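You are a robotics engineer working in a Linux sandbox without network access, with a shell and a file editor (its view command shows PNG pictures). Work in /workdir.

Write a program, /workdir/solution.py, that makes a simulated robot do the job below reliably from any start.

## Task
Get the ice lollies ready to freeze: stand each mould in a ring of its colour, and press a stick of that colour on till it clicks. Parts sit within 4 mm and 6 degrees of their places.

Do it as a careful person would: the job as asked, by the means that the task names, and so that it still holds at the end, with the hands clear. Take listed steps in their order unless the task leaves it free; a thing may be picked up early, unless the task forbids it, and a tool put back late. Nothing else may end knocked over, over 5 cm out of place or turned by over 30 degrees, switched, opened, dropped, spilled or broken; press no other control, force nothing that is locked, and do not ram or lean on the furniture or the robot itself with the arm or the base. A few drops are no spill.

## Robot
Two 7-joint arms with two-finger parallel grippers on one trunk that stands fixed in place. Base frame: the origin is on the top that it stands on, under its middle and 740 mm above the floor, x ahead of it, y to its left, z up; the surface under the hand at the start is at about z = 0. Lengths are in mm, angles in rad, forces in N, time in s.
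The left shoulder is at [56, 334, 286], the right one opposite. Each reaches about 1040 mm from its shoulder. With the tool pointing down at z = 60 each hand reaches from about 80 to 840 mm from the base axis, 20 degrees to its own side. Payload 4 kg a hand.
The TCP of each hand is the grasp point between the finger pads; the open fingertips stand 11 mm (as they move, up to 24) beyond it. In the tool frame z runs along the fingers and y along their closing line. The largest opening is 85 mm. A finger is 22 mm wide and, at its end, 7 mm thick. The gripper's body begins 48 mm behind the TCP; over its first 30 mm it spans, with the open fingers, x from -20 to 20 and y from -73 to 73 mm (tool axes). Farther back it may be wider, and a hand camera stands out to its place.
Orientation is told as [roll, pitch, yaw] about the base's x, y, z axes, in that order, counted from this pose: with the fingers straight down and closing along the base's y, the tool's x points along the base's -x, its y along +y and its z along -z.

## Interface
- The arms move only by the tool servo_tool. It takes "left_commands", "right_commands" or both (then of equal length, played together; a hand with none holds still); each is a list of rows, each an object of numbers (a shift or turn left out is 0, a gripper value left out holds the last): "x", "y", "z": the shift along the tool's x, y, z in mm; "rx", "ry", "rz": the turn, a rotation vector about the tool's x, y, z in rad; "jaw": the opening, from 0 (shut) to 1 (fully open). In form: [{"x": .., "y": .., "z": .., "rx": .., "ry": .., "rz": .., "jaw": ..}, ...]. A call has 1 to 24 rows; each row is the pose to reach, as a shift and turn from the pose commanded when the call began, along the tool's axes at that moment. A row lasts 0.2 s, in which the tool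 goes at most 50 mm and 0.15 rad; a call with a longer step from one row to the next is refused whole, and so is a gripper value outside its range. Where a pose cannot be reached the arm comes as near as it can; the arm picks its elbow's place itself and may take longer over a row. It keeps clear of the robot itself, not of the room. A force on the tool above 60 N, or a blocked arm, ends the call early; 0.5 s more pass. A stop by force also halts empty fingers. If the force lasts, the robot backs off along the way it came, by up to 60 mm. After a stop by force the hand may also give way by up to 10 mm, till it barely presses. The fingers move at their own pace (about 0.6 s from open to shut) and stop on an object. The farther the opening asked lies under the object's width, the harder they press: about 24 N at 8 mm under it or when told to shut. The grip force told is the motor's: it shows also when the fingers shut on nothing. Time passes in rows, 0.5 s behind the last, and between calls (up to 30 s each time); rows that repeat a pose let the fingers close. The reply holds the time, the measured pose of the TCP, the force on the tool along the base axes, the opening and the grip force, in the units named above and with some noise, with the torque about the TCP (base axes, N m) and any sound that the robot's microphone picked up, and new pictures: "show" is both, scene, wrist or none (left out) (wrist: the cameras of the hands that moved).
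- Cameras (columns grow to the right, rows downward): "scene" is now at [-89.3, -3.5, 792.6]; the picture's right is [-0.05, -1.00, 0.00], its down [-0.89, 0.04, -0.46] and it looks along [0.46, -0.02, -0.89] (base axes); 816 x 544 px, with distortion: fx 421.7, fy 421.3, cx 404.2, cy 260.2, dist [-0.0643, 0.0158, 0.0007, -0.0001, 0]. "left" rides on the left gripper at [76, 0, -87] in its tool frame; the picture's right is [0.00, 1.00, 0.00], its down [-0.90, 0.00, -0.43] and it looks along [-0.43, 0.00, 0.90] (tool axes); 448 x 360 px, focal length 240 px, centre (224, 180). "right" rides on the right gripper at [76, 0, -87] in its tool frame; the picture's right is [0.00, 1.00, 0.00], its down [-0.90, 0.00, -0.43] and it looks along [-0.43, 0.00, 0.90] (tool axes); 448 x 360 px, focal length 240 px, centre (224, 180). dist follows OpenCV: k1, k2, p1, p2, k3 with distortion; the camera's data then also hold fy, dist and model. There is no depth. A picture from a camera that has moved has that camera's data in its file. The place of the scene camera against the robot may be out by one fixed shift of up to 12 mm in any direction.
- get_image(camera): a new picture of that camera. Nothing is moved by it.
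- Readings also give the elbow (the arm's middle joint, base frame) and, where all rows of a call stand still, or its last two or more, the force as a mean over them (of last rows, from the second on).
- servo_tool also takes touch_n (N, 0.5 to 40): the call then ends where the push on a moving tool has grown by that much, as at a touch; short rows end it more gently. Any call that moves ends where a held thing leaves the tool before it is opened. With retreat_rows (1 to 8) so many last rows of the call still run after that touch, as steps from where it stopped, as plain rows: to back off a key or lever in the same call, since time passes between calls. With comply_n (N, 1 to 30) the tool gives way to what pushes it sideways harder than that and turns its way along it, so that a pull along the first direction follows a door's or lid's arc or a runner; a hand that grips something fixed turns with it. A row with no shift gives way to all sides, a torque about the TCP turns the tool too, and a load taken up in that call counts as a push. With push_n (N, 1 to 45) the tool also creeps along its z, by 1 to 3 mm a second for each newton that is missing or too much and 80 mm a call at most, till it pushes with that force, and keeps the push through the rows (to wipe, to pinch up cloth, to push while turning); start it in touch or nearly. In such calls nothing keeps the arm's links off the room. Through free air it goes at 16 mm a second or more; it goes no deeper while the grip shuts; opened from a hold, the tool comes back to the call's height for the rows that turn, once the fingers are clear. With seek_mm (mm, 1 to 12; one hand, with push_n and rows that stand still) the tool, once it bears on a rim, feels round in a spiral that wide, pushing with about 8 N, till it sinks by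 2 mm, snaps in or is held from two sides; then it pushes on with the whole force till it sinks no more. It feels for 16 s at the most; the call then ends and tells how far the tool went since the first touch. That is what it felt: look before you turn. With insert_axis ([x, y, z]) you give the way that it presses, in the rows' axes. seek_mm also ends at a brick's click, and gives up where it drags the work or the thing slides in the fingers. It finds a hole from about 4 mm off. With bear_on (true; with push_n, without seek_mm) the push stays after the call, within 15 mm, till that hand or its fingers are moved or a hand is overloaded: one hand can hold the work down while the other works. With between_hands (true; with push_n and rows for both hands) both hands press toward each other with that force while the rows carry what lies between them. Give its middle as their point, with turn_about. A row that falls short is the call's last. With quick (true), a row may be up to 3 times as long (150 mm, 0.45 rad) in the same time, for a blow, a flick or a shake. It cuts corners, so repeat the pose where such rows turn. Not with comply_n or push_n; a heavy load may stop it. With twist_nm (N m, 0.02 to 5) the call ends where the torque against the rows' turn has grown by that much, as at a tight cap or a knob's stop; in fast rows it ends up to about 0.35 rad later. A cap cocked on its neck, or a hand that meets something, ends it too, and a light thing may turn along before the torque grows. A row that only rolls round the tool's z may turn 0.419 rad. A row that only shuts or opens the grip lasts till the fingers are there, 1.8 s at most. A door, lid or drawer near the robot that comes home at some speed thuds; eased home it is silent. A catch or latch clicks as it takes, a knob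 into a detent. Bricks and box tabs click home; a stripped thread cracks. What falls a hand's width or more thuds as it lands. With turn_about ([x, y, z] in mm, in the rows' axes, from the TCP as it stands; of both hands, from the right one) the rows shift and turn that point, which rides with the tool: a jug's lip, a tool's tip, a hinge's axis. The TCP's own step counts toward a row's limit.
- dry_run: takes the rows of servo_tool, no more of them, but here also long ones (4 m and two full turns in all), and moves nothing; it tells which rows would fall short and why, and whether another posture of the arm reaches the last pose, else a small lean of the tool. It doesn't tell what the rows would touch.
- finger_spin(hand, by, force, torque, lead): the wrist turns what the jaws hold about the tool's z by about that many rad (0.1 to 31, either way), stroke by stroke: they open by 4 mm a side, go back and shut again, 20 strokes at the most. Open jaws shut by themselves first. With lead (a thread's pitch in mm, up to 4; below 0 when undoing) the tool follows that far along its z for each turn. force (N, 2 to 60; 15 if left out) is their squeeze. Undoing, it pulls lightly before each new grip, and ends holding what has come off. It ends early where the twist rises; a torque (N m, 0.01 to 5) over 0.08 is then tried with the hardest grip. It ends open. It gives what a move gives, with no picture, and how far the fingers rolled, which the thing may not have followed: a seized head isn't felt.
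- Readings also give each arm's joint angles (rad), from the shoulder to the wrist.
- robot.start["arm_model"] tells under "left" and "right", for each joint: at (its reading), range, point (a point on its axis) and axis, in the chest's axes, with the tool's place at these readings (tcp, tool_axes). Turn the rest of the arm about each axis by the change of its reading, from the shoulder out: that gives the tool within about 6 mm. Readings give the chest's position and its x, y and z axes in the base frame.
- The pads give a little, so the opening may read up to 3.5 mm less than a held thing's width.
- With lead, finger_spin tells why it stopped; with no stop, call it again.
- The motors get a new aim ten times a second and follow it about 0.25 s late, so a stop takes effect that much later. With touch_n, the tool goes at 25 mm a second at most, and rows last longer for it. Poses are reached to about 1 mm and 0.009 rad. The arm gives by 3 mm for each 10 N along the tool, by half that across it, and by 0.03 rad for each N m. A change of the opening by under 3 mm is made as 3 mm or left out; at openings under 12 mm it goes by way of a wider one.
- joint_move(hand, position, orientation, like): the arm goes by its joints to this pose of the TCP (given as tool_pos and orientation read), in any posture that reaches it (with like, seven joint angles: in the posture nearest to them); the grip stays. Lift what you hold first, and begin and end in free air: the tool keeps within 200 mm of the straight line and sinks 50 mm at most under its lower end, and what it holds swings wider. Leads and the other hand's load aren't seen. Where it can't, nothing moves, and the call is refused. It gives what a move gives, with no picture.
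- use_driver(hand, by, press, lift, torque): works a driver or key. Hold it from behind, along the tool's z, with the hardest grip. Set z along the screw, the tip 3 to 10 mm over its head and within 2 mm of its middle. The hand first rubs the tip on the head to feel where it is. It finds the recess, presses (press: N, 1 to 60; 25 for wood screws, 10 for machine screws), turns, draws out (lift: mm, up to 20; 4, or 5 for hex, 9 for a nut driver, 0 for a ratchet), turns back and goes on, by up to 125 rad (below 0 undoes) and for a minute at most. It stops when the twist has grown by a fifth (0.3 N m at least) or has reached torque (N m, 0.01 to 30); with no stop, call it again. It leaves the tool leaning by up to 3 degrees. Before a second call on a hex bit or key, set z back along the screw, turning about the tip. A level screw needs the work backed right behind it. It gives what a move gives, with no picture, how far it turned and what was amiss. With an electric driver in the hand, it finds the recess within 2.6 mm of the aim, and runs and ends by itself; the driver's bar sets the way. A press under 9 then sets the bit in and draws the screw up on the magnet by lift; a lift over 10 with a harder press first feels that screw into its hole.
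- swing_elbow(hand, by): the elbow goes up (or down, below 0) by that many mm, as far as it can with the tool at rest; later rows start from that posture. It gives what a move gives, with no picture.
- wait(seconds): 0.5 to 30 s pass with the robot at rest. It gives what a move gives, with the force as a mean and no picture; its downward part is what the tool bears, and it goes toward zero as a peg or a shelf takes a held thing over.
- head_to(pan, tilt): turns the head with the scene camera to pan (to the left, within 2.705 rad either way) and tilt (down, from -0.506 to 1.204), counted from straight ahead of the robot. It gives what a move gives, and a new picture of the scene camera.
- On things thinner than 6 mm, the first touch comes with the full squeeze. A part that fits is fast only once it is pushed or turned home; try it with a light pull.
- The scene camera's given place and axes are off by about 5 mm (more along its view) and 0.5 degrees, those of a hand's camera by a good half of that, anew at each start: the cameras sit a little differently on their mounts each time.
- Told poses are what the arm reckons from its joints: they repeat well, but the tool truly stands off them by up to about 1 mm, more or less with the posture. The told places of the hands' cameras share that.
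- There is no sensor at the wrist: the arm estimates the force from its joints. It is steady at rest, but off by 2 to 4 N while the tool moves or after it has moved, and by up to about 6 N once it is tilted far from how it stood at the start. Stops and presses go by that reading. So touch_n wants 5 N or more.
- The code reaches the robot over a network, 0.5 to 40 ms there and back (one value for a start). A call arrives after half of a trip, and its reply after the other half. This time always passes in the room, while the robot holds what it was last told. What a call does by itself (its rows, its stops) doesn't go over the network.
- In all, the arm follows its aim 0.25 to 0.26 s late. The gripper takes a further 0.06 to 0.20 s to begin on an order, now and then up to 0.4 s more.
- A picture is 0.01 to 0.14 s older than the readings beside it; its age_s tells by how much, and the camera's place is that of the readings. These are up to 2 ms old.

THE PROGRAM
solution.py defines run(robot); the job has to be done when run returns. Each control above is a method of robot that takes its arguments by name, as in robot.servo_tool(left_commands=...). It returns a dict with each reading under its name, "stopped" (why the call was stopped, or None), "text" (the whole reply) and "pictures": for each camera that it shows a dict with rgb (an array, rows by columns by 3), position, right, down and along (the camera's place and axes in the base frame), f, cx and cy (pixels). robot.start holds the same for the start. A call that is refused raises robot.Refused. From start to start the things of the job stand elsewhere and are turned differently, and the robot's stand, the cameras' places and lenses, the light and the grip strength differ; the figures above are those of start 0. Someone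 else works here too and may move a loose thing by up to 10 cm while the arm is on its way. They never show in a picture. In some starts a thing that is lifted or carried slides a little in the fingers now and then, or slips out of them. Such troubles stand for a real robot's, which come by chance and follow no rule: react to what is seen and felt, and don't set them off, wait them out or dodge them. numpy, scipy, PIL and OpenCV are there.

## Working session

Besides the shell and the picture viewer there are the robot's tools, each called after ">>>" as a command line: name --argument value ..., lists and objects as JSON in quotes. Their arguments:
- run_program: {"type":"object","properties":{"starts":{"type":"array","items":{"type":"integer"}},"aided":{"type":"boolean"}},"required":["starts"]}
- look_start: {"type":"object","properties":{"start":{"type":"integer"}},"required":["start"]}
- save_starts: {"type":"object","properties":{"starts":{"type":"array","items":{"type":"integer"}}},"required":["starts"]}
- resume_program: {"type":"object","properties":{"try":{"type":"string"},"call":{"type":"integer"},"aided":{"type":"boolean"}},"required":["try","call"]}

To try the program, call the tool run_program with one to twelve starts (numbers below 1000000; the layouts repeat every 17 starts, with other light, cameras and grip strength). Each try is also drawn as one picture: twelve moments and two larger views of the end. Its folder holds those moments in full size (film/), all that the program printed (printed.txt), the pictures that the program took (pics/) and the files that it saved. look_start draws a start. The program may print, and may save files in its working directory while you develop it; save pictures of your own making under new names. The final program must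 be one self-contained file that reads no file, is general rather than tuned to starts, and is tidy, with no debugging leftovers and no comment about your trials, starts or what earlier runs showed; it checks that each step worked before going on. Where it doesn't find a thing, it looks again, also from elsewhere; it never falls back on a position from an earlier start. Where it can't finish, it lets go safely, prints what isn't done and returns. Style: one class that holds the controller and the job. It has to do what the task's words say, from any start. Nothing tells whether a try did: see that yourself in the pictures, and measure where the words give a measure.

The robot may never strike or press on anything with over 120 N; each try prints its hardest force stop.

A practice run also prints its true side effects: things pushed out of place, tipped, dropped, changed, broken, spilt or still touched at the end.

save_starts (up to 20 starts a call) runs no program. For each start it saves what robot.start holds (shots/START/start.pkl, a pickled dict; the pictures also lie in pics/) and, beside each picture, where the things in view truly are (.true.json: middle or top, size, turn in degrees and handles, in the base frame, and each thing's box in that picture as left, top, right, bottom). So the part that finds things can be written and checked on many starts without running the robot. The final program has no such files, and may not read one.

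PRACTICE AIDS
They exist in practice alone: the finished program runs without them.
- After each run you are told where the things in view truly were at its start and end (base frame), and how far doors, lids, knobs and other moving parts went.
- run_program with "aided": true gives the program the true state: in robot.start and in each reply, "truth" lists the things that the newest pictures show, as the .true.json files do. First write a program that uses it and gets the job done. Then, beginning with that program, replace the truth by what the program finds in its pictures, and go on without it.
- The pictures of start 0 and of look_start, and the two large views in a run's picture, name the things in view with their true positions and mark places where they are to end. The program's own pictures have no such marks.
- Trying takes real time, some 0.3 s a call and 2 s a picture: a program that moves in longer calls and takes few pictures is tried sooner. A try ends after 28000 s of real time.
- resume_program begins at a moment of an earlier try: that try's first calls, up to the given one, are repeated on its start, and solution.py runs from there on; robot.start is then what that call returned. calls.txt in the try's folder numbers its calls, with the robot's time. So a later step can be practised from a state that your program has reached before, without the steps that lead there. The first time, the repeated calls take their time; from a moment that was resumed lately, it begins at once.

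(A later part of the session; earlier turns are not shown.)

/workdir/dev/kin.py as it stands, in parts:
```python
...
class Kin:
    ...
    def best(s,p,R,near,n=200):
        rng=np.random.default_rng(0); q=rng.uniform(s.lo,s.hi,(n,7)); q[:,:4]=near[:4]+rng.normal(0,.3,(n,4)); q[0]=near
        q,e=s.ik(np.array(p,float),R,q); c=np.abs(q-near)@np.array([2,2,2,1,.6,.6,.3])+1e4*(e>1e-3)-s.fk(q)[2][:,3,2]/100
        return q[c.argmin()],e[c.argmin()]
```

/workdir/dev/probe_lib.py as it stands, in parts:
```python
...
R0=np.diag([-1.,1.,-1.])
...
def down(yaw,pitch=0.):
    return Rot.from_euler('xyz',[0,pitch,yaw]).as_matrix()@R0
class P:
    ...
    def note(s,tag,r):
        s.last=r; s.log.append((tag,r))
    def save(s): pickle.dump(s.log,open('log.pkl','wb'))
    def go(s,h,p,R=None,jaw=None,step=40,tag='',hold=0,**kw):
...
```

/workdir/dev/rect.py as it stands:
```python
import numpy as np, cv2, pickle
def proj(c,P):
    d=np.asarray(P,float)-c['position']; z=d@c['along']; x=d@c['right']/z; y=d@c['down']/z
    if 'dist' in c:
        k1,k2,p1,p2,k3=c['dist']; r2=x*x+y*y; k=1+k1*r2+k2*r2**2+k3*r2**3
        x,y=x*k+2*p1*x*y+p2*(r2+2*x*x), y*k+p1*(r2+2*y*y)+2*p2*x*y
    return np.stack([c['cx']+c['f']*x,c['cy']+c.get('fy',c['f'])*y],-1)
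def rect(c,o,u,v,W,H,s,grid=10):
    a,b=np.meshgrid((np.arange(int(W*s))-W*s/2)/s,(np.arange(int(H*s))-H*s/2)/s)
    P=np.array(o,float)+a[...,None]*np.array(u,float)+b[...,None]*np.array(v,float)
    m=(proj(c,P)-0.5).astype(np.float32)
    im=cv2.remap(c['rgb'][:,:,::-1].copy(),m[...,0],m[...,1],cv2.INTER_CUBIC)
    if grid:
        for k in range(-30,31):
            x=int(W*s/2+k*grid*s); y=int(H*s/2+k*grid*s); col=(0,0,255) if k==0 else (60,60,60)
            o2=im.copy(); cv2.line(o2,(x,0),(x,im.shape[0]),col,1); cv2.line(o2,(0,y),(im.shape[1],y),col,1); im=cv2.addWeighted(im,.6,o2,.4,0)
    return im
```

View /tmp/a.png

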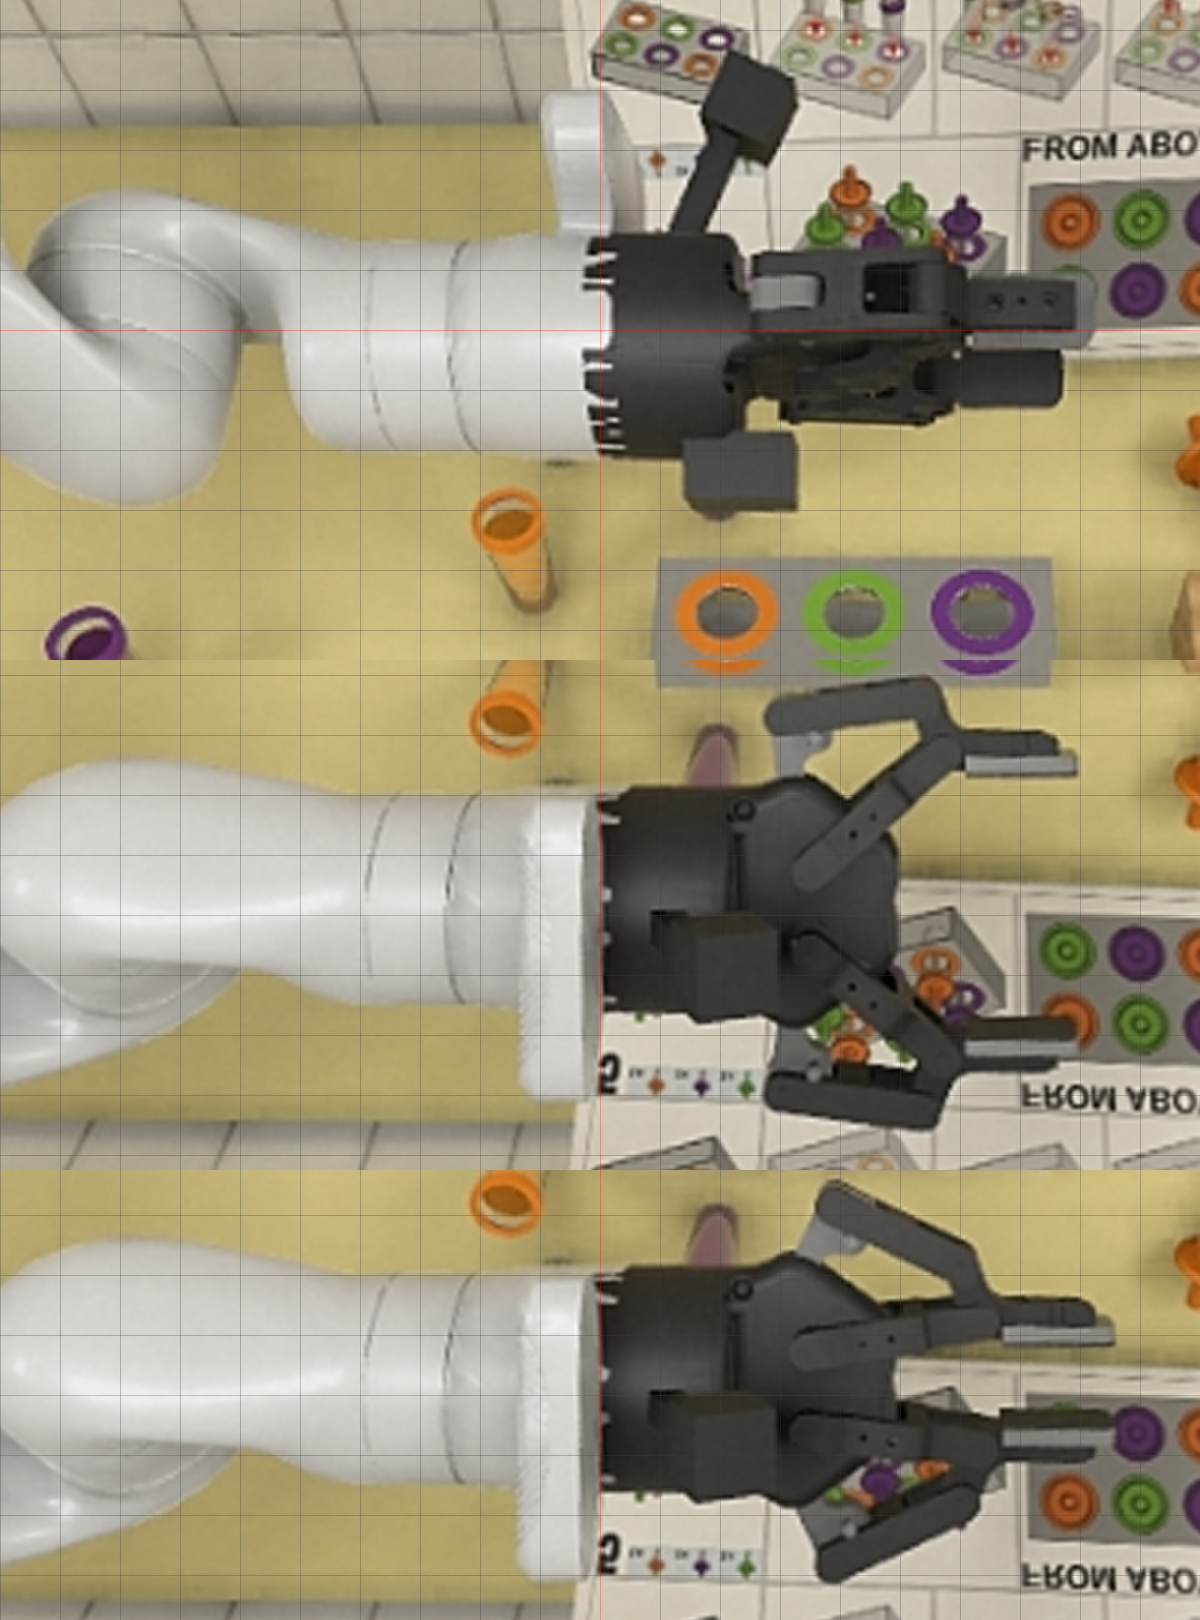

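View /tmp/b.png

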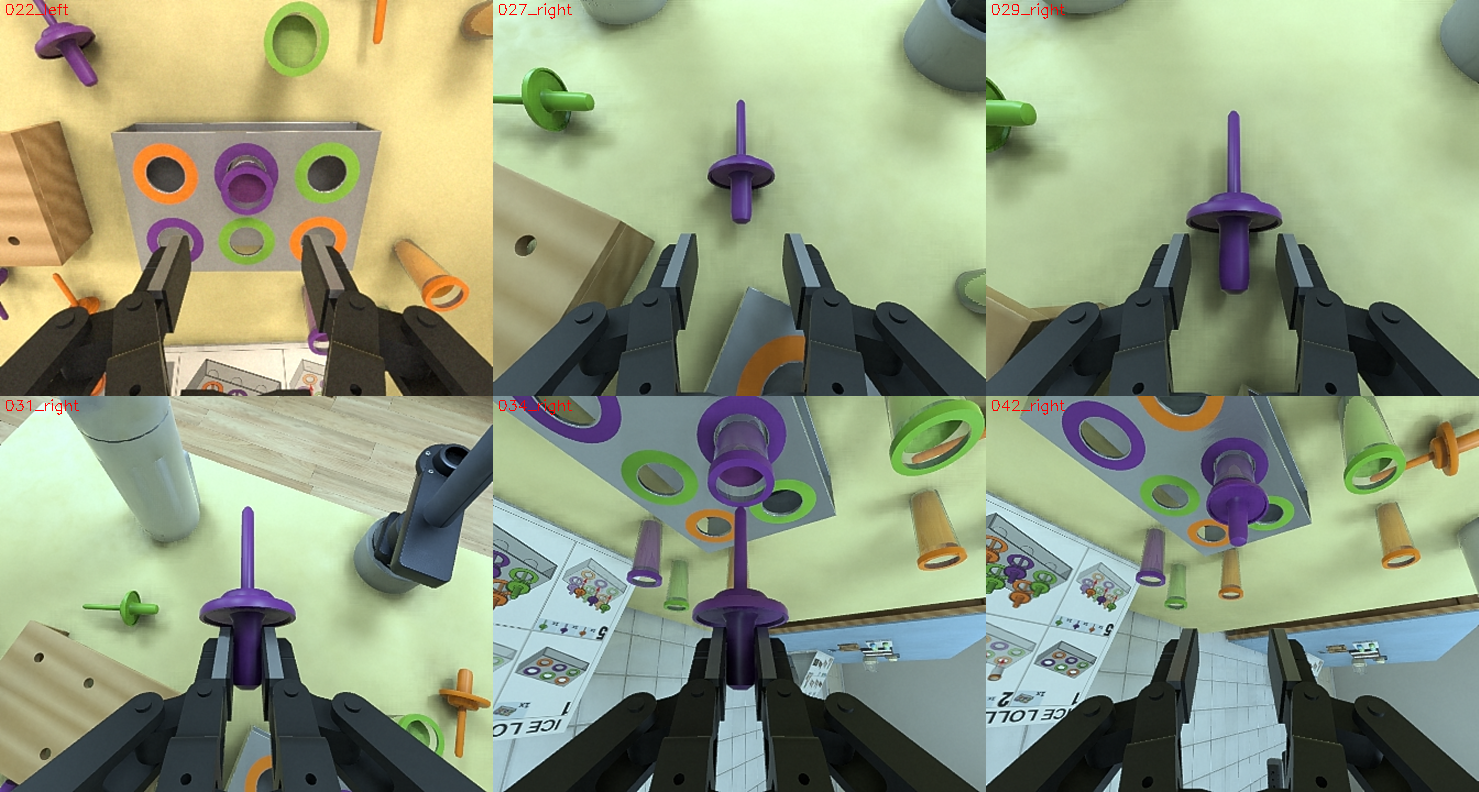

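```bash
cd /workdir; cat dev/probe_lib.py dev/kin.py > solution.py; cat >> solution.py <<'EOF'
def axes(z,x):
    z=np.array(z,float); z/=np.linalg.norm(z); x=np.array(x,float); x-=z*(x@z); x/=np.linalg.norm(x)
    return np.column_stack([x,np.cross(z,x),z])
def run(robot):
    s=P(robot); K={h:Kin(robot.start,h) for h in('left','right')}; Z=np.array([0,0,1.])
    def jm(h,p,R,tag=''):
        q,e=K[h].best(p,R,np.array(s.last[h+'_joint angles']))
        r=robot.joint_move(hand=h,position=[float(v) for v in p],orientation=[float(v) for v in Rot.from_matrix(R@R0.T).as_euler('xyz')],like=[float(v) for v in q])
        s.note('jm',r); s.cmd[h]=(np.array(p,float),R); print('JM',tag,e,q.round(2))
    def tell(r,col): print('   >>',r['text'].split('head pan')[1].split('\n')[1:], [(t['name'][-5:],t['centre'],t['tilt'],t['foot_top_z']) for t in r['truth'] if (col in t['name'] and t['centre'][2]>41) or 'stand' in t['name']])
    jm('right',[350,-400,350],down(-0.5),'park')
    for a,t in (((351,415),(315,12)),((218,44),(315,82))):
        s.go('left',[*a,200],jaw=0.7); s.go('left',[*a,75]); s.go('left',[*a,75],jaw=0.3,hold=3); s.go('left',[*a,180])
        s.go('left',[*t,180]); s.go('left',[*t,90]); r=s.go('left',[*t,70],touch_n=6,tag='mould_in')
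        p=s.cmd['left'][0]; s.go('left',p,jaw=0.65,hold=2); s.go('left',p+[0,0,120])
    s.go('left',[400,400,330])
    for col,c,yaw,t in(('purple',(199,-137,23.),-156,(315.5,12.5)),('green',(220,-306,23.),-69,(315.5,82.5))):
        a=np.radians(yaw); u=-np.array([np.cos(a),np.sin(a),0]); b=np.radians(45)
        o=np.array(c)+11.5*u
        R=axes(-np.cos(b)*u-np.sin(b)*Z,Z); g=o+24*u-12*R[:,2]
        s.go('right',s.cmd['right'][0],jaw=0.5)
        jm('right',g-R[:,2]*60+[0,0,150],R,'above')
        s.go('right',g-R[:,2]*60,R); s.go('right',g,R,tag='at',touch_n=8); s.go('right',g,R,jaw=0.0,hold=3)
        s.go('right',g+[0,0,220],R,tag='lift',show='wrist',hold=1)
        m=np.array([0.94,-0.34,0]); R2=axes(-np.cos(b)*Z-np.sin(b)*m,-Z); g2=np.array([*t,85.])+24*Z-12*R2[:,2]
        jm('right',g2+[0,0,130],R2,'over')
        r=s.go('right',g2+[0,0,75],R2,tag='hover',show='wrist',hold=1); tell(r,col)
        r=s.go('right',g2+[0,0,15],R2,tag='near',show='wrist',hold=1); tell(r,col); print(g2)
        for f in (6,8,8,8,8) if col=='purple' else (6,):
            r=s.go('right',s.cmd['right'][0]-[0,0,25],R2,step=2,touch_n=f,tag='press',show='wrist'); tell(r,col)
            if 'click' in r['text']: print(r.keys()); break
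        p=s.cmd['right'][0]; s.go('right',p,jaw=0.4,hold=2); r=s.go('right',p-R2[:,2]*70,tag='off',show='wrist',hold=1); tell(r,col)
        s.go('right',s.cmd['right'][0]+[0,0,100],jaw=0)
        jm('right',[*t,220],down(0)); s.go('right',[*t,160],show='wrist',tag='top')
        for f in (6,15,30):
            r=s.go('right',s.cmd['right'][0]-[0,0,30],step=2,touch_n=f,tag='press2',show='wrist'); tell(r,col)
        r=s.go('right',[*t,220],show='wrist',tag='after'); tell(r,col)
    s.save()
EOF
```

```text
(no output)
```

>>> run_program --starts '[0]' --aided true

```text
start 0: the program crashed; ended at 97 s after 50 calls; force stops 0; side effects: lo stick0 is still touched; picture: runs/004_start0/film.png
truly, at the start (base frame, mm): lolly stand middle [350.0, 12.0, 25.0], turned -90.0 degrees; green lolly mould middle [535.0, 195.0, 40.0], turned 37.0 degrees; purple lolly mould middle [351.0, 415.0, 40.0], turned 127.0 degrees; orange lolly mould middle [428.0, 201.0, 40.0], turned -106.0 degrees; orange lolly mould middle [198.0, 207.0, 40.0], turned -14.0 degrees; green lolly mould middle [218.0, 44.0, 40.0], turned -37.0 degrees; purple lolly mould middle [493.0, 96.0, 40.0], turned 120.0 degrees; green lolly stick middle [220.0, -306.0, 23.0], turned -69.0 degrees; purple lolly stick middle [473.0, -303.0, 23.0], turned 2.0 degrees; orange lolly stick middle [166.0, 114.0, 23.0], turned 4.0 degrees; orange lolly stick middle [494.0, -205.0, 23.0], turned -167.0 degrees; green lolly stick middle [371.0, -447.0, 23.0], turned 13.0 degrees; purple lolly stick middle [199.0, -137.0, 23.0], turned -156.0 degrees; stick holder middle [340.0, -270.0, 30.0], turned -90.0 degrees; leaflet middle [697.0, -34.0, 133.0], turned -88.0 degrees
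truly, at the end (base frame, mm): lolly stand middle [350.0, 12.0, 25.0], turned -90.0 degrees; green lolly mould middle [535.0, 195.0, 40.0], turned 37.0 degrees; purple lolly mould middle [315.0, 12.0, 45.0], turned 127.0 degrees; orange lolly mould middle [428.0, 201.0, 40.0], turned -106.0 degrees; orange lolly mould middle [198.0, 207.0, 40.0], turned -14.0 degrees; green lolly mould middle [314.0, 82.0, 45.0], turned -37.0 degrees; purple lolly mould middle [493.0, 96.0, 40.0], turned 120.0 degrees; green lolly stick middle [220.0, -306.0, 243.0], turned 32.0 degrees; purple lolly stick middle [473.0, -303.0, 23.0], turned 2.0 degrees; orange lolly stick middle [166.0, 114.0, 23.0], turned 4.0 degrees; orange lolly stick middle [494.0, -205.0, 23.0], turned -167.0 degrees; green lolly stick middle [371.0, -447.0, 23.0], turned 13.0 degrees; purple lolly stick middle [315.0, 12.0, 74.0], turned -18.0 degrees; stick holder middle [340.0, -270.0, 30.0], turned -90.0 degrees
6] real 2.6
   >> ["stopped in row 9 (right hand): the force on the tool changed by as much as was asked; the commanded pose now lies on the row's line, as far along as the tool got"] [('stand', [350.0, 12.0, 25.0], 0, [0.0, 50.0]), ('mould', [315.0, 12.0, 45.0], 0, [5.0, 85.0]), ('stick', [315.0, 12.0, 74.0], 0, [25.0, 122.0])]
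after right t 84.8 aim [315.5  12.5 220. ] err [-0.1 -0.7  0.8] [-0.002  0.003  0.001] F [0.0, -0.2, 0.3] gap 0.0 19.6 stop None q [0.592, 0.408, -0.471, 1.688, 0.206, 1.096, 2.016] real 0.9
   >> [] [('stand', [350.0, 12.0, 25.0], 0, [0.0, 50.0]), ('mould', [315.0, 12.0, 45.0], 0, [5.0, 85.0]), ('stick', [315.0, 12.0, 74.0], 0, [25.0, 122.0])]
 right t 85.9 aim [315.5  12.5 220. ] err [-0.1 -0.9  0.2] [-0.002  0.005  0.001] F [0.7, 0.3, -0.7] gap 42.4 0.2 stop None q [0.592, 0.41, -0.471, 1.688, 0.206, 1.094, 2.016] real 0.5
JM above 0.00012389308679562207 [ 0.57  0.58 -1.17  2.16  0.54  1.64  2.95]
 right t 90.7 aim [ 189.  -225.3   73.9] err [ 0.3 -0.1 -0.5] [-0.001 -0.001 -0.   ] F [0.0, 1.6, 0.3] gap 42.4 0.1 stop None q [0.763, 1.007, -0.946, 2.285, 0.867, 1.372, 2.571] real 1.0
at right t 93.7 aim [ 204.2 -264.9   31.5] err [-0.  -0.4  0.1] [ 0.001  0.001 -0.   ] F [0.3, 1.0, -0.3] gap 42.4 0.0 stop None q [0.735, 1.11, -0.838, 2.396, 1.052, 1.264, 2.45] real 1.4
 right t 95.3 aim [ 204.2 -264.9   31.5] err [ 0.1 -0.3  0.2] [ 0.002 -0.001  0.001] F [0.5, 1.0, -0.1] gap 14.0 23.5 stop None q [0.737, 1.11, -0.838, 2.396, 1.052, 1.264, 2.45] real 1.2
lift right t 97.3 aim [ 204.2 -264.9  251.5] err [ 0.2 -0.1  0.3] [ 0.002 -0.001  0.001] F [0.2, 1.5, 0.6] gap 14.0 23.8 stop None q [0.286, 0.6, -1.478, 2.217, 0.548, 1.766, 2.922] real 2.1
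Traceback (most recent call last):
  File "solution.py", line 86, in run
    jm('right',g2+[0,0,130],R2,'over')
    ~~^^^^^^^^^^^^^^^^^^^^^^^^^^^^^^^^
  File "solution.py", line 68, in jm
    r=robot.joint_move(hand=h,position=[float(v) for v in p],orientation=[float(v) for v in Rot.from_matrix(R@R0.T).as_euler('xyz')],like=[float(v) for v in q])
Refused: it found no way there; nothing moved
```

```bash
cd /workdir/runs/004_start0; sed -n '/^JM over/,/^after/p' printed.txt | sed "s/the force on the tool changed by as much as was asked; the commanded pose now lies on the row's line, as far along as the tool got/TOUCH/g; s/('stand', \[350.0, 12.0, 25.0\], 0, \[0.0, 50.0\]), //" | cut -c1-260
```

```text
JM over 1.2246836297948855e-15 [ 0.27  0.72 -0.44  1.38 -0.37  1.54 -0.92]
hover right t 54.6 aim [323.5   9.6 192.5] err [-0.3 -0.1 -0.9] [ 0.002 -0.002  0.004] F [1.1, -1.9, -1.7] gap 14.0 24.3 stop None q [0.293, 0.784, -0.391, 1.447, -0.361, 1.431, -0.845] real 1.3
   >> [] [('mould', [315.0, 12.0, 45.0], 0, [5.0, 85.0]), ('stick', [314.0, 12.0, 149.0], 0, [100.0, 198.0])]
near right t 55.7 aim [323.5   9.6 132.5] err [ 0.5  0.5 -0.3] [ 0.002 -0.002  0.004] F [1.2, -1.6, -1.6] gap 14.0 23.9 stop None q [0.302, 0.876, -0.372, 1.487, -0.347, 1.316, -0.784] real 1.2
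   >> [] [('mould', [315.0, 12.0, 45.0], 0, [5.0, 85.0]), ('stick', [315.0, 13.0, 90.0], 0, [41.0, 138.0])]
[323.4777602    9.61442716 117.48697894]
press right t 58.4 aim [323.5   9.6 107.5] err [ 0.2 -0.3 10.1] [ 0.002 -0.002  0.002] F [1.7, -3.0, 0.2] gap 14.0 23.7 stop stopped in row 11 (right hand): TOUCH q [0.291, 0.904, -0.389, 1.496, -0.328, 1.285, -0.784] real 2.4
   >> ["stopped in row 11 (right hand): TOUCH"] [('mould', [315.0, 12.0, 45.0], 0, [5.0, 85.0]), ('stick', [315.0, 12.0, 75.0], 0, [26.0, 123.0])]
press right t 59.6 aim [323.7   9.3  92.6] err [ 0.2  0.  23.6] [ 0.001 -0.002  0.003] F [1.2, -2.7, -0.1] gap 14.0 24.2 stop stopped in row 4 (right hand): TOUCH q [0.291, 0.906, -0.387, 1.494, -0.328, 1.285, -0.782] real 1.4
   >> ['heard: snap', "stopped in row 4 (right hand): TOUCH"] [('mould', [315.0, 12.0, 45.0], 0, [5.0, 85.0]), ('stick', [315.0, 12.0, 74.0], 0, [25.0, 122.0])]
press right t 60.9 aim [323.9   9.3  91.2] err [ 0.4 -0.1 25. ] [ 0.001 -0.     0.006] F [1.6, -2.9, -1.2] gap 14.0 23.2 stop stopped in row 4 (right hand): TOUCH q [0.293, 0.908, -0.387, 1.492, -0.328, 1.286, -0.782] real 1.7
   >> ["stopped in row 4 (right hand): TOUCH"] [('mould', [315.0, 12.0, 45.0], 0, [5.0, 85.0]), ('stick', [315.0, 12.0, 74.0], 0, [25.0, 122.0])]
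press right t 62.2 aim [324.3   9.2  91.2] err [-0.5  0.1 25. ] [ 0.001 -0.003 -0.005] F [1.8, -2.5, -2.4] gap 14.0 24.2 stop stopped in row 4 (right hand): TOUCH q [0.291, 0.904, -0.386, 1.499, -0.333, 1.279, -0.784] real 1.4
   >> ["stopped in row 4 (right hand): TOUCH"] [('mould', [315.0, 12.0, 45.0], 0, [5.0, 85.0]), ('stick', [315.0, 12.0, 74.0], 0, [25.0, 122.0])]
press right t 63.4 aim [323.8   9.3  91.2] err [ 0.1  0.  25. ] [ 0.001 -0.001 -0.005] F [1.7, -2.5, -2.2] gap 14.0 24.0 stop stopped in row 4 (right hand): TOUCH q [0.291, 0.904, -0.386, 1.497, -0.335, 1.281, -0.784] real 1.4
   >> ["stopped in row 4 (right hand): TOUCH"] [('mould', [315.0, 12.0, 45.0], 0, [5.0, 85.0]), ('stick', [315.0, 12.0, 74.0], 0, [25.0, 122.0])]
 right t 65.0 aim [323.9   9.3 116.2] err [-0.1  0.   0. ] [0. 0. 0.] F [1.8, -2.2, -2.6] gap 34.4 0.0 stop None q [0.291, 0.904, -0.386, 1.499, -0.335, 1.281, -0.784] real 0.9
off right t 66.0 aim [370.4  -7.5 165.7] err [-0.5 -0.2 -0. ] [-0.    -0.001  0.   ] F [1.1, -2.5, -2.4] gap 34.4 0.1 stop None q [0.251, 0.881, -0.37, 1.33, -0.316, 1.484, -0.806] real 0.9
   >> [] [('mould', [315.0, 12.0, 45.0], 0, [5.0, 85.0]), ('stick', [315.0, 12.0, 74.0], 0, [25.0, 122.0])]
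 right t 67.2 aim [370.4  -7.5 265.7] err [ 0.3  0.1 -0.1] [-0.002 -0.005  0.   ] F [0.8, -2.3, -2.2] gap 0.0 19.4 stop None q [0.253, 0.761, -0.384, 1.211, -0.356, 1.689, -0.909] real 0.6
JM  4.877549177161529e-16 [ 0.63  0.4  -0.42  1.69  0.18  1.09  2.04]
top right t 77.2 aim [315.5  12.5 160. ] err [-0.5  0.   0.2] [-0.002  0.003 -0.002] F [-0.6, -2.0, -0.2] gap 0.0 19.9 stop None q [0.632, 0.489, -0.422, 1.784, 0.241, 0.925, 1.983] real 0.9
press2 right t 79.8 aim [315.5  12.5 130. ] err [ 0.1  0.1 15.8] [-0.002  0.003 -0.004] F [1.6, -0.3, 0.2] gap 0.0 18.9 stop stopped in row 10 (right hand): TOUCH q [0.635, 0.511, -0.417, 1.803, 0.257, 0.883, 1.97] real 1.9
   >> ["stopped in row 10 (right hand): TOUCH"] [('mould', [315.0, 12.0, 45.0], 0, [5.0, 85.0]), ('stick', [315.0, 12.0, 74.0], 0, [25.0, 122.0])]
press2 right t 81.4 aim [315.6  12.6 115.8] err [ 0.3  0.1 30. ] [ 0.005 -0.005 -0.   ] F [1.7, -0.9, 0.5] gap 0.0 18.3 stop stopped in row 6 (right hand): TOUCH q [0.634, 0.51, -0.419, 1.808, 0.262, 0.874, 1.967] real 1.9
   >> ["stopped in row 6 (right hand): TOUCH"] [('mould', [315.0, 12.0, 45.0], 0, [5.0, 85.0]), ('stick', [315.0, 12.0, 74.0], 0, [25.0, 122.0])]
press2 right t 83.8 aim [315.9  12.7 115.8] err [ 0.3  1.  29.7] [-0.003 -0.003  0.003] F [0.5, -0.4, 0.4] gap 0.0 19.5 stop stopped in row 9 (right hand): TOUCH q [0.635, 0.511, -0.421, 1.805, 0.269, 0.878, 1.96] real 2.6
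   >> ["stopped in row 9 (right hand): TOUCH"] [('mould', [315.0, 12.0, 45.0], 0, [5.0, 85.0]), ('stick', [315.0, 12.0, 74.0], 0, [25.0, 122.0])]
after right t 84.8 aim [315.5  12.5 220. ] err [-0.1 -0.7  0.8] [-0.002  0.003  0.001] F [0.0, -0.2, 0.3] gap 0.0 19.6 stop None q [0.592, 0.408, -0.471, 1.688, 0.206, 1.096, 2.016] real 0.9
```

>>> save_starts --starts '[17,18,19,20,21,22,23,24,25,26,27,28,29,30,31,32,33,34,35,36]'

```text
shots/17: start.pkl, pics/000_scene.true.json, pics/000_right.true.json, pics/000_left.true.json
shots/18: start.pkl, pics/000_scene.true.json, pics/000_right.true.json, pics/000_left.true.json
shots/19: start.pkl, pics/000_scene.true.json, pics/000_right.true.json, pics/000_left.true.json
shots/20: start.pkl, pics/000_scene.true.json, pics/000_right.true.json, pics/000_left.true.json
shots/21: start.pkl, pics/000_scene.true.json, pics/000_right.true.json, pics/000_left.true.json
shots/22: start.pkl, pics/000_scene.true.json, pics/000_right.true.json, pics/000_left.true.json
shots/23: start.pkl, pics/000_scene.true.json, pics/000_right.true.json, pics/000_left.true.json
shots/24: start.pkl, pics/000_scene.true.json, pics/000_right.true.json, pics/000_left.true.json
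shots/25: start.pkl, pics/000_scene.true.json, pics/000_right.true.json, pics/000_left.true.json
shots/26: start.pkl, pics/000_scene.true.json, pics/000_right.true.json, pics/000_left.true.json
shots/27: start.pkl, pics/000_scene.true.json, pics/000_right.true.json, pics/000_left.true.json
shots/28: start.pkl, pics/000_scene.true.json, pics/000_right.true.json, pics/000_left.true.json
shots/29: start.pkl, pics/000_scene.true.json, pics/000_right.true.json, pics/000_left.true.json
shots/30: start.pkl, pics/000_scene.true.json, pics/000_right.true.json, pics/000_left.true.json
shots/31: start.pkl, pics/000_scene.true.json, pics/000_right.true.json, pics/000_left.true.json
shots/32: start.pkl, pics/000_scene.true.json, pics/000_right.true.json, pics/000_left.true.json
shots/33: start.pkl, pics/000_scene.true.json, pics/000_right.true.json, pics/000_left.true.json
shots/34: start.pkl, pics/000_scene.true.json, pics/000_right.true.json, pics/000_left.true.json
shots/35: start.pkl, pics/000_scene.true.json, pics/000_right.true.json, pics/000_left.true.json
shots/36: start.pkl, pics/000_scene.true.json, pics/000_right.true.json, pics/000_left.true.json
```

>>> save_starts --starts '[37,38,39,40,41,42,43,44,45,46,47,48,49,50,51,52,53,54,55,56]'

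```text
shots/37: start.pkl, pics/000_scene.true.json, pics/000_right.true.json, pics/000_left.true.json
shots/38: start.pkl, pics/000_scene.true.json, pics/000_right.true.json, pics/000_left.true.json
shots/39: start.pkl, pics/000_scene.true.json, pics/000_right.true.json, pics/000_left.true.json
shots/40: start.pkl, pics/000_scene.true.json, pics/000_right.true.json, pics/000_left.true.json
shots/41: start.pkl, pics/000_scene.true.json, pics/000_right.true.json, pics/000_left.true.json
shots/42: start.pkl, pics/000_scene.true.json, pics/000_right.true.json, pics/000_left.true.json
shots/43: start.pkl, pics/000_scene.true.json, pics/000_right.true.json, pics/000_left.true.json
shots/44: start.pkl, pics/000_scene.true.json, pics/000_right.true.json, pics/000_left.true.json
shots/45: start.pkl, pics/000_scene.true.json, pics/000_right.true.json, pics/000_left.true.json
shots/46: start.pkl, pics/000_scene.true.json, pics/000_right.true.json, pics/000_left.true.json
shots/47: start.pkl, pics/000_scene.true.json, pics/000_right.true.json, pics/000_left.true.json
shots/48: start.pkl, pics/000_scene.true.json, pics/000_right.true.json, pics/000_left.true.json
shots/49: start.pkl, pics/000_scene.true.json, pics/000_right.true.json, pics/000_left.true.json
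shots/50: start.pkl, pics/000_scene.true.json, pics/000_right.true.json, pics/000_left.true.json
shots/51: start.pkl, pics/000_scene.true.json, pics/000_right.true.json, pics/000_left.true.json
shots/52: start.pkl, pics/000_scene.true.json, pics/000_right.true.json, pics/000_left.true.json
shots/53: start.pkl, pics/000_scene.true.json, pics/000_right.true.json, pics/000_left.true.json
shots/54: start.pkl, pics/000_scene.true.json, pics/000_right.true.json, pics/000_left.true.json
shots/55: start.pkl, pics/000_scene.true.json, pics/000_right.true.json, pics/000_left.true.json
shots/56: start.pkl, pics/000_scene.true.json, pics/000_right.true.json, pics/000_left.true.json
```

>>> save_starts --starts '[57,58,59,60,61,62,63,64,65,66,67,68,69,70,71,72,73,74,75,76]'

```text
shots/57: start.pkl, pics/000_scene.true.json, pics/000_right.true.json, pics/000_left.true.json
shots/58: start.pkl, pics/000_scene.true.json, pics/000_right.true.json, pics/000_left.true.json
shots/59: start.pkl, pics/000_scene.true.json, pics/000_right.true.json, pics/000_left.true.json
shots/60: start.pkl, pics/000_scene.true.json, pics/000_right.true.json, pics/000_left.true.json
shots/61: start.pkl, pics/000_scene.true.json, pics/000_right.true.json, pics/000_left.true.json
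shots/62: start.pkl, pics/000_scene.true.json, pics/000_right.true.json, pics/000_left.true.json
shots/63: start.pkl, pics/000_scene.true.json, pics/000_right.true.json, pics/000_left.true.json
shots/64: start.pkl, pics/000_scene.true.json, pics/000_right.true.json, pics/000_left.true.json
shots/65: start.pkl, pics/000_scene.true.json, pics/000_right.true.json, pics/000_left.true.json
shots/66: start.pkl, pics/000_scene.true.json, pics/000_right.true.json, pics/000_left.true.json
shots/67: start.pkl, pics/000_scene.true.json, pics/000_right.true.json, pics/000_left.true.json
shots/68: start.pkl, pics/000_scene.true.json, pics/000_right.true.json, pics/000_left.true.json
shots/69: start.pkl, pics/000_scene.true.json, pics/000_right.true.json, pics/000_left.true.json
shots/70: start.pkl, pics/000_scene.true.json, pics/000_right.true.json, pics/000_left.true.json
shots/71: start.pkl, pics/000_scene.true.json, pics/000_right.true.json, pics/000_left.true.json
shots/72: start.pkl, pics/000_scene.true.json, pics/000_right.true.json, pics/000_left.true.json
shots/73: start.pkl, pics/000_scene.true.json, pics/000_right.true.json, pics/000_left.true.json
shots/74: start.pkl, pics/000_scene.true.json, pics/000_right.true.json, pics/000_left.true.json
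shots/75: start.pkl, pics/000_scene.true.json, pics/000_right.true.json, pics/000_left.true.json
shots/76: start.pkl, pics/000_scene.true.json, pics/000_right.true.json, pics/000_left.true.json
```

```bash
cd /workdir; python3 -c "
import pickle, numpy as np, cv2, json
ims=[]
for i in range(17,77):
    s=pickle.load(open(f'shots/{i}/start.pkl','rb'))
    im=cv2.resize(s['pictures']['right' if i%2 else 'left']['rgb'][:,:,::-1],(168,135),interpolation=cv2.INTER_AREA).copy()
    ims.append(im)
cv2.imwrite('/tmp/a.png',np.vstack([np.hstack(ims[k:k+10]) for k in range(0,60,10)]))
for i in (0,17,34,51,68,13,30,47,64):
    s=pickle.load(open(f'shots/{i}/start.pkl','rb')); T=json.load(open(f'shots/{i}/pics/000_scene.true.json'))['things']
    c=s['pictures']['scene']
    print(i,[(t['centre'][:2],t['yaw']) for t in T[:2]+T[-1:]],s['head pan, tilt'],s['left_tool_pos'],c['f'],s['pictures']['left']['f'],'dist' in s['pictures']['left'])
"
```

```text
0 [([350.0, 12.0], -90.0), ([535.0, 195.0], 37.0), ([697.0, -34.0], -88.0)] [-0.049, 1.093] [447.7, 309.4, 345.4] 421.7 239.7 False
17 [([350.0, 12.0], -90.0), ([535.0, 195.0], 37.0), ([697.0, -34.0], -88.0)] [-0.016, 1.073] [524.0, 394.7, 284.1] 450.5 239.7 False
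34 [([350.0, 12.0], -90.0), ([535.0, 195.0], 37.0), ([697.0, -34.0], -88.0)] [-0.079, 1.087] [404.1, 219.9, 334.3] 384.2 239.7 False
51 [([350.0, 12.0], -90.0), ([535.0, 195.0], 37.0), ([340.0, -270.0], -90.0)] [-0.169, 1.061] [463.1, 283.8, 324.2] 428.5 239.7 False
68 [([350.0, 12.0], -90.0), ([535.0, 195.0], 37.0), ([697.0, -34.0], -88.0)] [-0.089, 1.183] [492.3, 300.6, 264.3] 471.3 239.7 False
13 [([355.0, 102.0], 157.0), ([449.0, -203.0], 70.0), ([720.0, -10.0], 0.0)] [-0.108, 1.031] [502.9, 208.7, 295.0] 405.6 239.7 False
30 [([356.0, 102.0], 157.0), ([449.0, -203.0], 70.0), ([720.0, -10.0], 0.0)] [0.019, 1.037] [425.5, 174.1, 256.2] 412.8 239.7 False
47 [([355.0, 102.0], 157.0), ([449.0, -203.0], 70.0), ([720.0, -10.0], 0.0)] [0.11, 1.059] [439.0, 136.0, 334.3] 382.1 239.7 False
64 [([356.0, 102.0], 157.0), ([449.0, -203.0], 70.0), ([720.0, -10.0], 0.0)] [-0.115, 1.059] [437.3, 141.9, 309.3] 460.9 239.7 False
```

View /tmp/a.png

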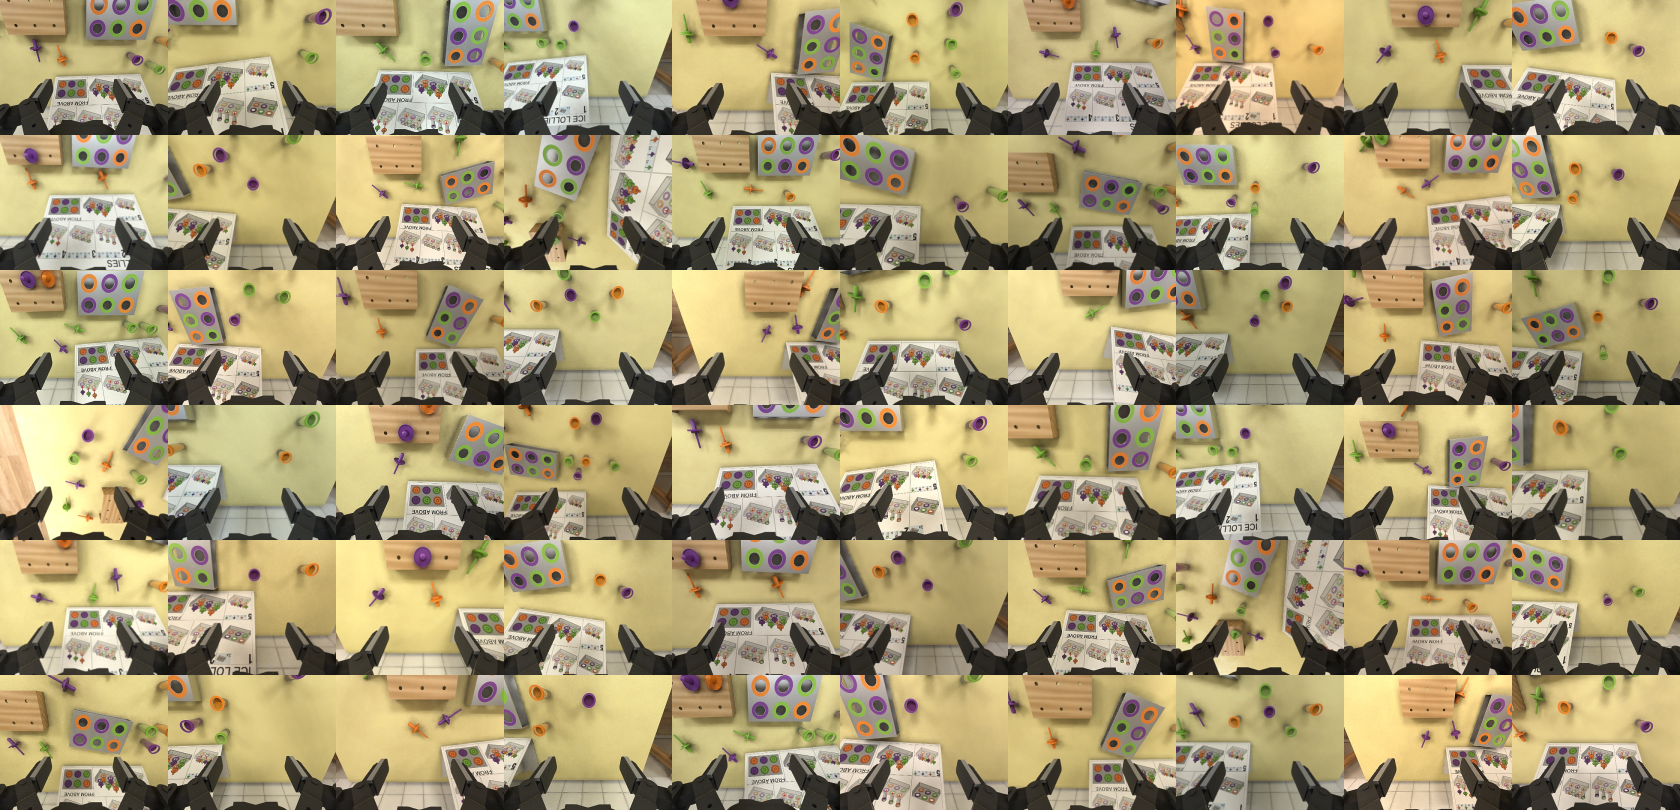

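```bash
cd /workdir; cat > dev/colstat.py <<'EOF'
import sys; sys.path.insert(0,'dev')
from rect import *; import json
def truth(i):
    T={}
    for c in ['scene','left','right']:
        for t in json.load(open(f'shots/{i}/pics/000_{c}.true.json'))['things']: T[(t['name'],tuple(t['centre']))]=t
    return list(T.values())
def chroma(rgb):
    l=np.log(rgb.astype(np.float32)+8); return np.stack([l[...,0]-l[...,1],l[...,2]-l[...,1]],-1)
if __name__=='__main__':
  img=np.full((900,1500,3),255,np.uint8); img2=img.copy(); refs=[]
  for i in range(77):
    s=pickle.load(open(f'shots/{i}/start.pkl','rb'))
    for cam,c in s['pictures'].items():
        rgb=c['rgb']; ch=chroma(rgb)
        H,W=rgb.shape[:2]
        reg=(slice(H//3,3*H//4),slice(W//4,3*W//4)) if cam=='scene' else (slice(0,H//2),slice(0,W))
        f=ch[reg].reshape(-1,2); m=(f[:,1]<-0.15)&(np.abs(f[:,0]-0.05)<0.2)&(rgb[reg].reshape(-1,3).max(1)<252)&(rgb[reg].reshape(-1,3).max(1)>100)
        ref=np.median(f[m],0); refs.append((*ref,(rgb.max(2)>=254).mean(),cam=='scene'))
        for t in json.load(open(f'shots/{i}/pics/000_{cam}.true.json'))['things']:
            x0,y0,x1,y1=t['box']; 
            if x1-x0<5 or y1-y0<5: continue
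            f=(ch[max(y0,0):y1,max(x0,0):x1]-ref).reshape(-1,2)
            if len(f)==0: continue
            n=t['name']
            if 'leaflet' in n or 'stand' in n: continue
            col=(0,0,0) if 'holder' in n else {'gre':(0,180,0),'pur':(180,0,160),'ora':(0,130,255)}[n[:3]]
            f=f[np.random.randint(0,len(f),150)]
            for a,b in f:
                x,y=int(600+a*500),int(520-b*350)
                if 0<=x<1500 and 0<=y<900: (img2 if 'mould' in n else img)[y,x]=col
  for im in (img,img2):
    for k in range(-5,8):
        cv2.line(im,(600+k*125,0),(600+k*125,900),(220,220,220)); cv2.putText(im,'%.2f'%(k/4),(600+k*125,20),0,.6,(0,0,0))
        y=int(520-k*87.5); cv2.line(im,(0,y),(1500,y),(220,220,220)); cv2.putText(im,'%.2f'%(k/4),(230,y),0,.6,(0,0,0))
  cv2.imwrite('/tmp/a.png',np.hstack([img[:,220:1100],img2[:,220:1100]]))
  refs=np.array(refs)
  for k in (0,1): print(np.percentile(refs[refs[:,3]==k][:,:3],[0,5,50,95,100],axis=0).round(2))
EOF
python3 dev/colstat.py
```

```text
Traceback (most recent call last):
  File "/workdir/dev/colstat.py", line 21, in <module>
    x0,y0,x1,y1=t['box'];
                ~^^^^^^^
KeyError: 'box'
```

View /tmp/a.png

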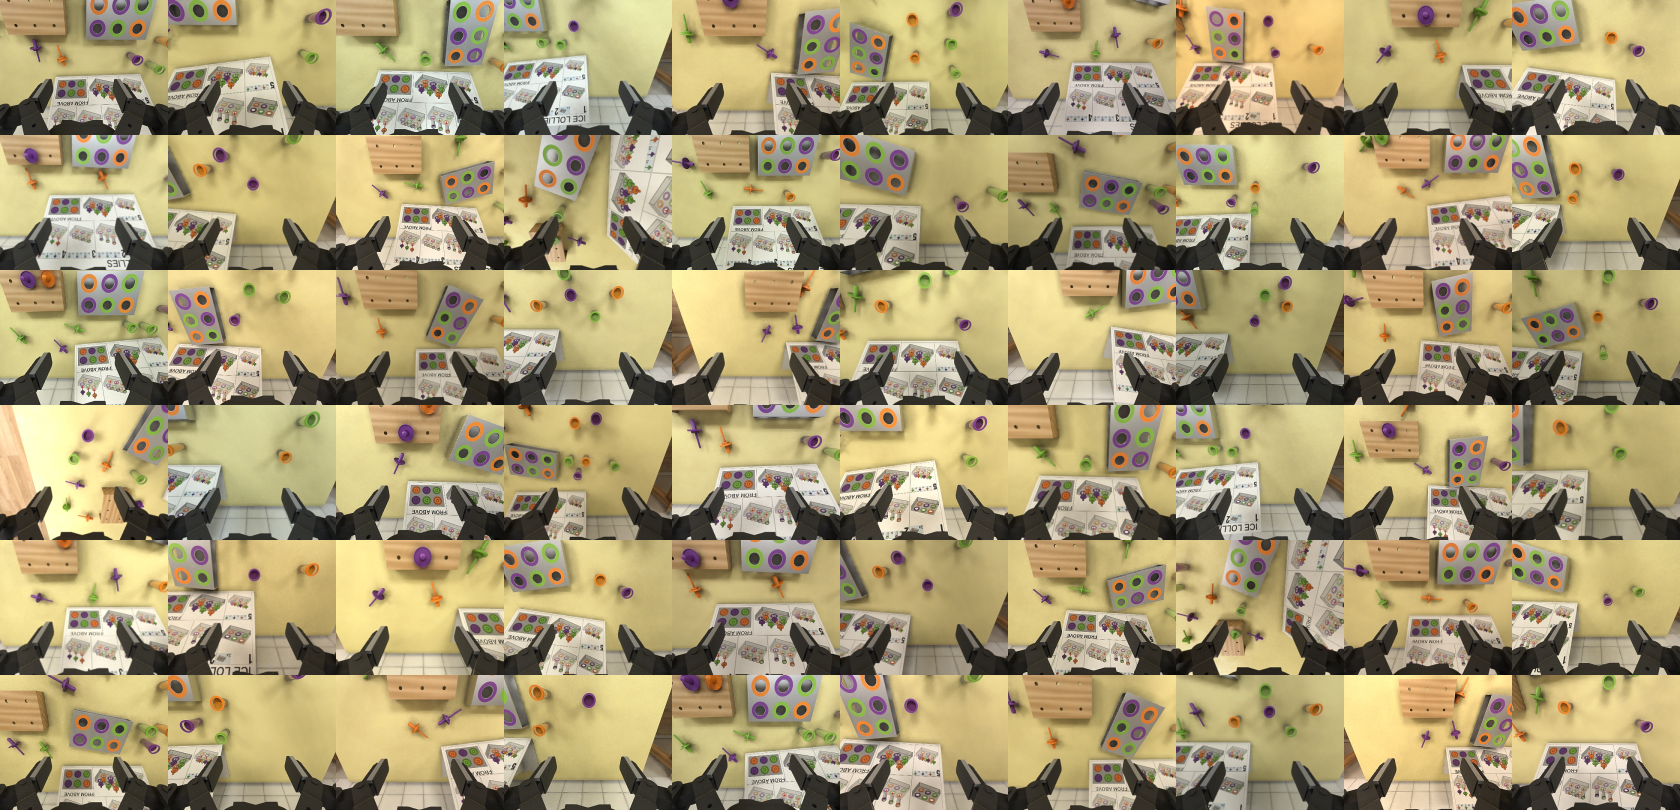

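```bash
cd /workdir; sed -i "s/x0,y0,x1,y1=t\['box'\]; /x0,y0,x1,y1=t.get('box',[0,0,0,0])/" dev/colstat.py; python3 dev/colstat.py
```

```text
[[-0.1  -0.48  0.  ]
 [ 0.03 -0.42  0.  ]
 [ 0.08 -0.38  0.  ]
 [ 0.12 -0.33  0.15]
 [ 0.18 -0.26  0.49]]
[[-0.01 -0.44  0.  ]
 [ 0.03 -0.43  0.  ]
 [ 0.07 -0.38  0.01]
 [ 0.11 -0.33  0.18]
 [ 0.18 -0.3   0.49]]
```

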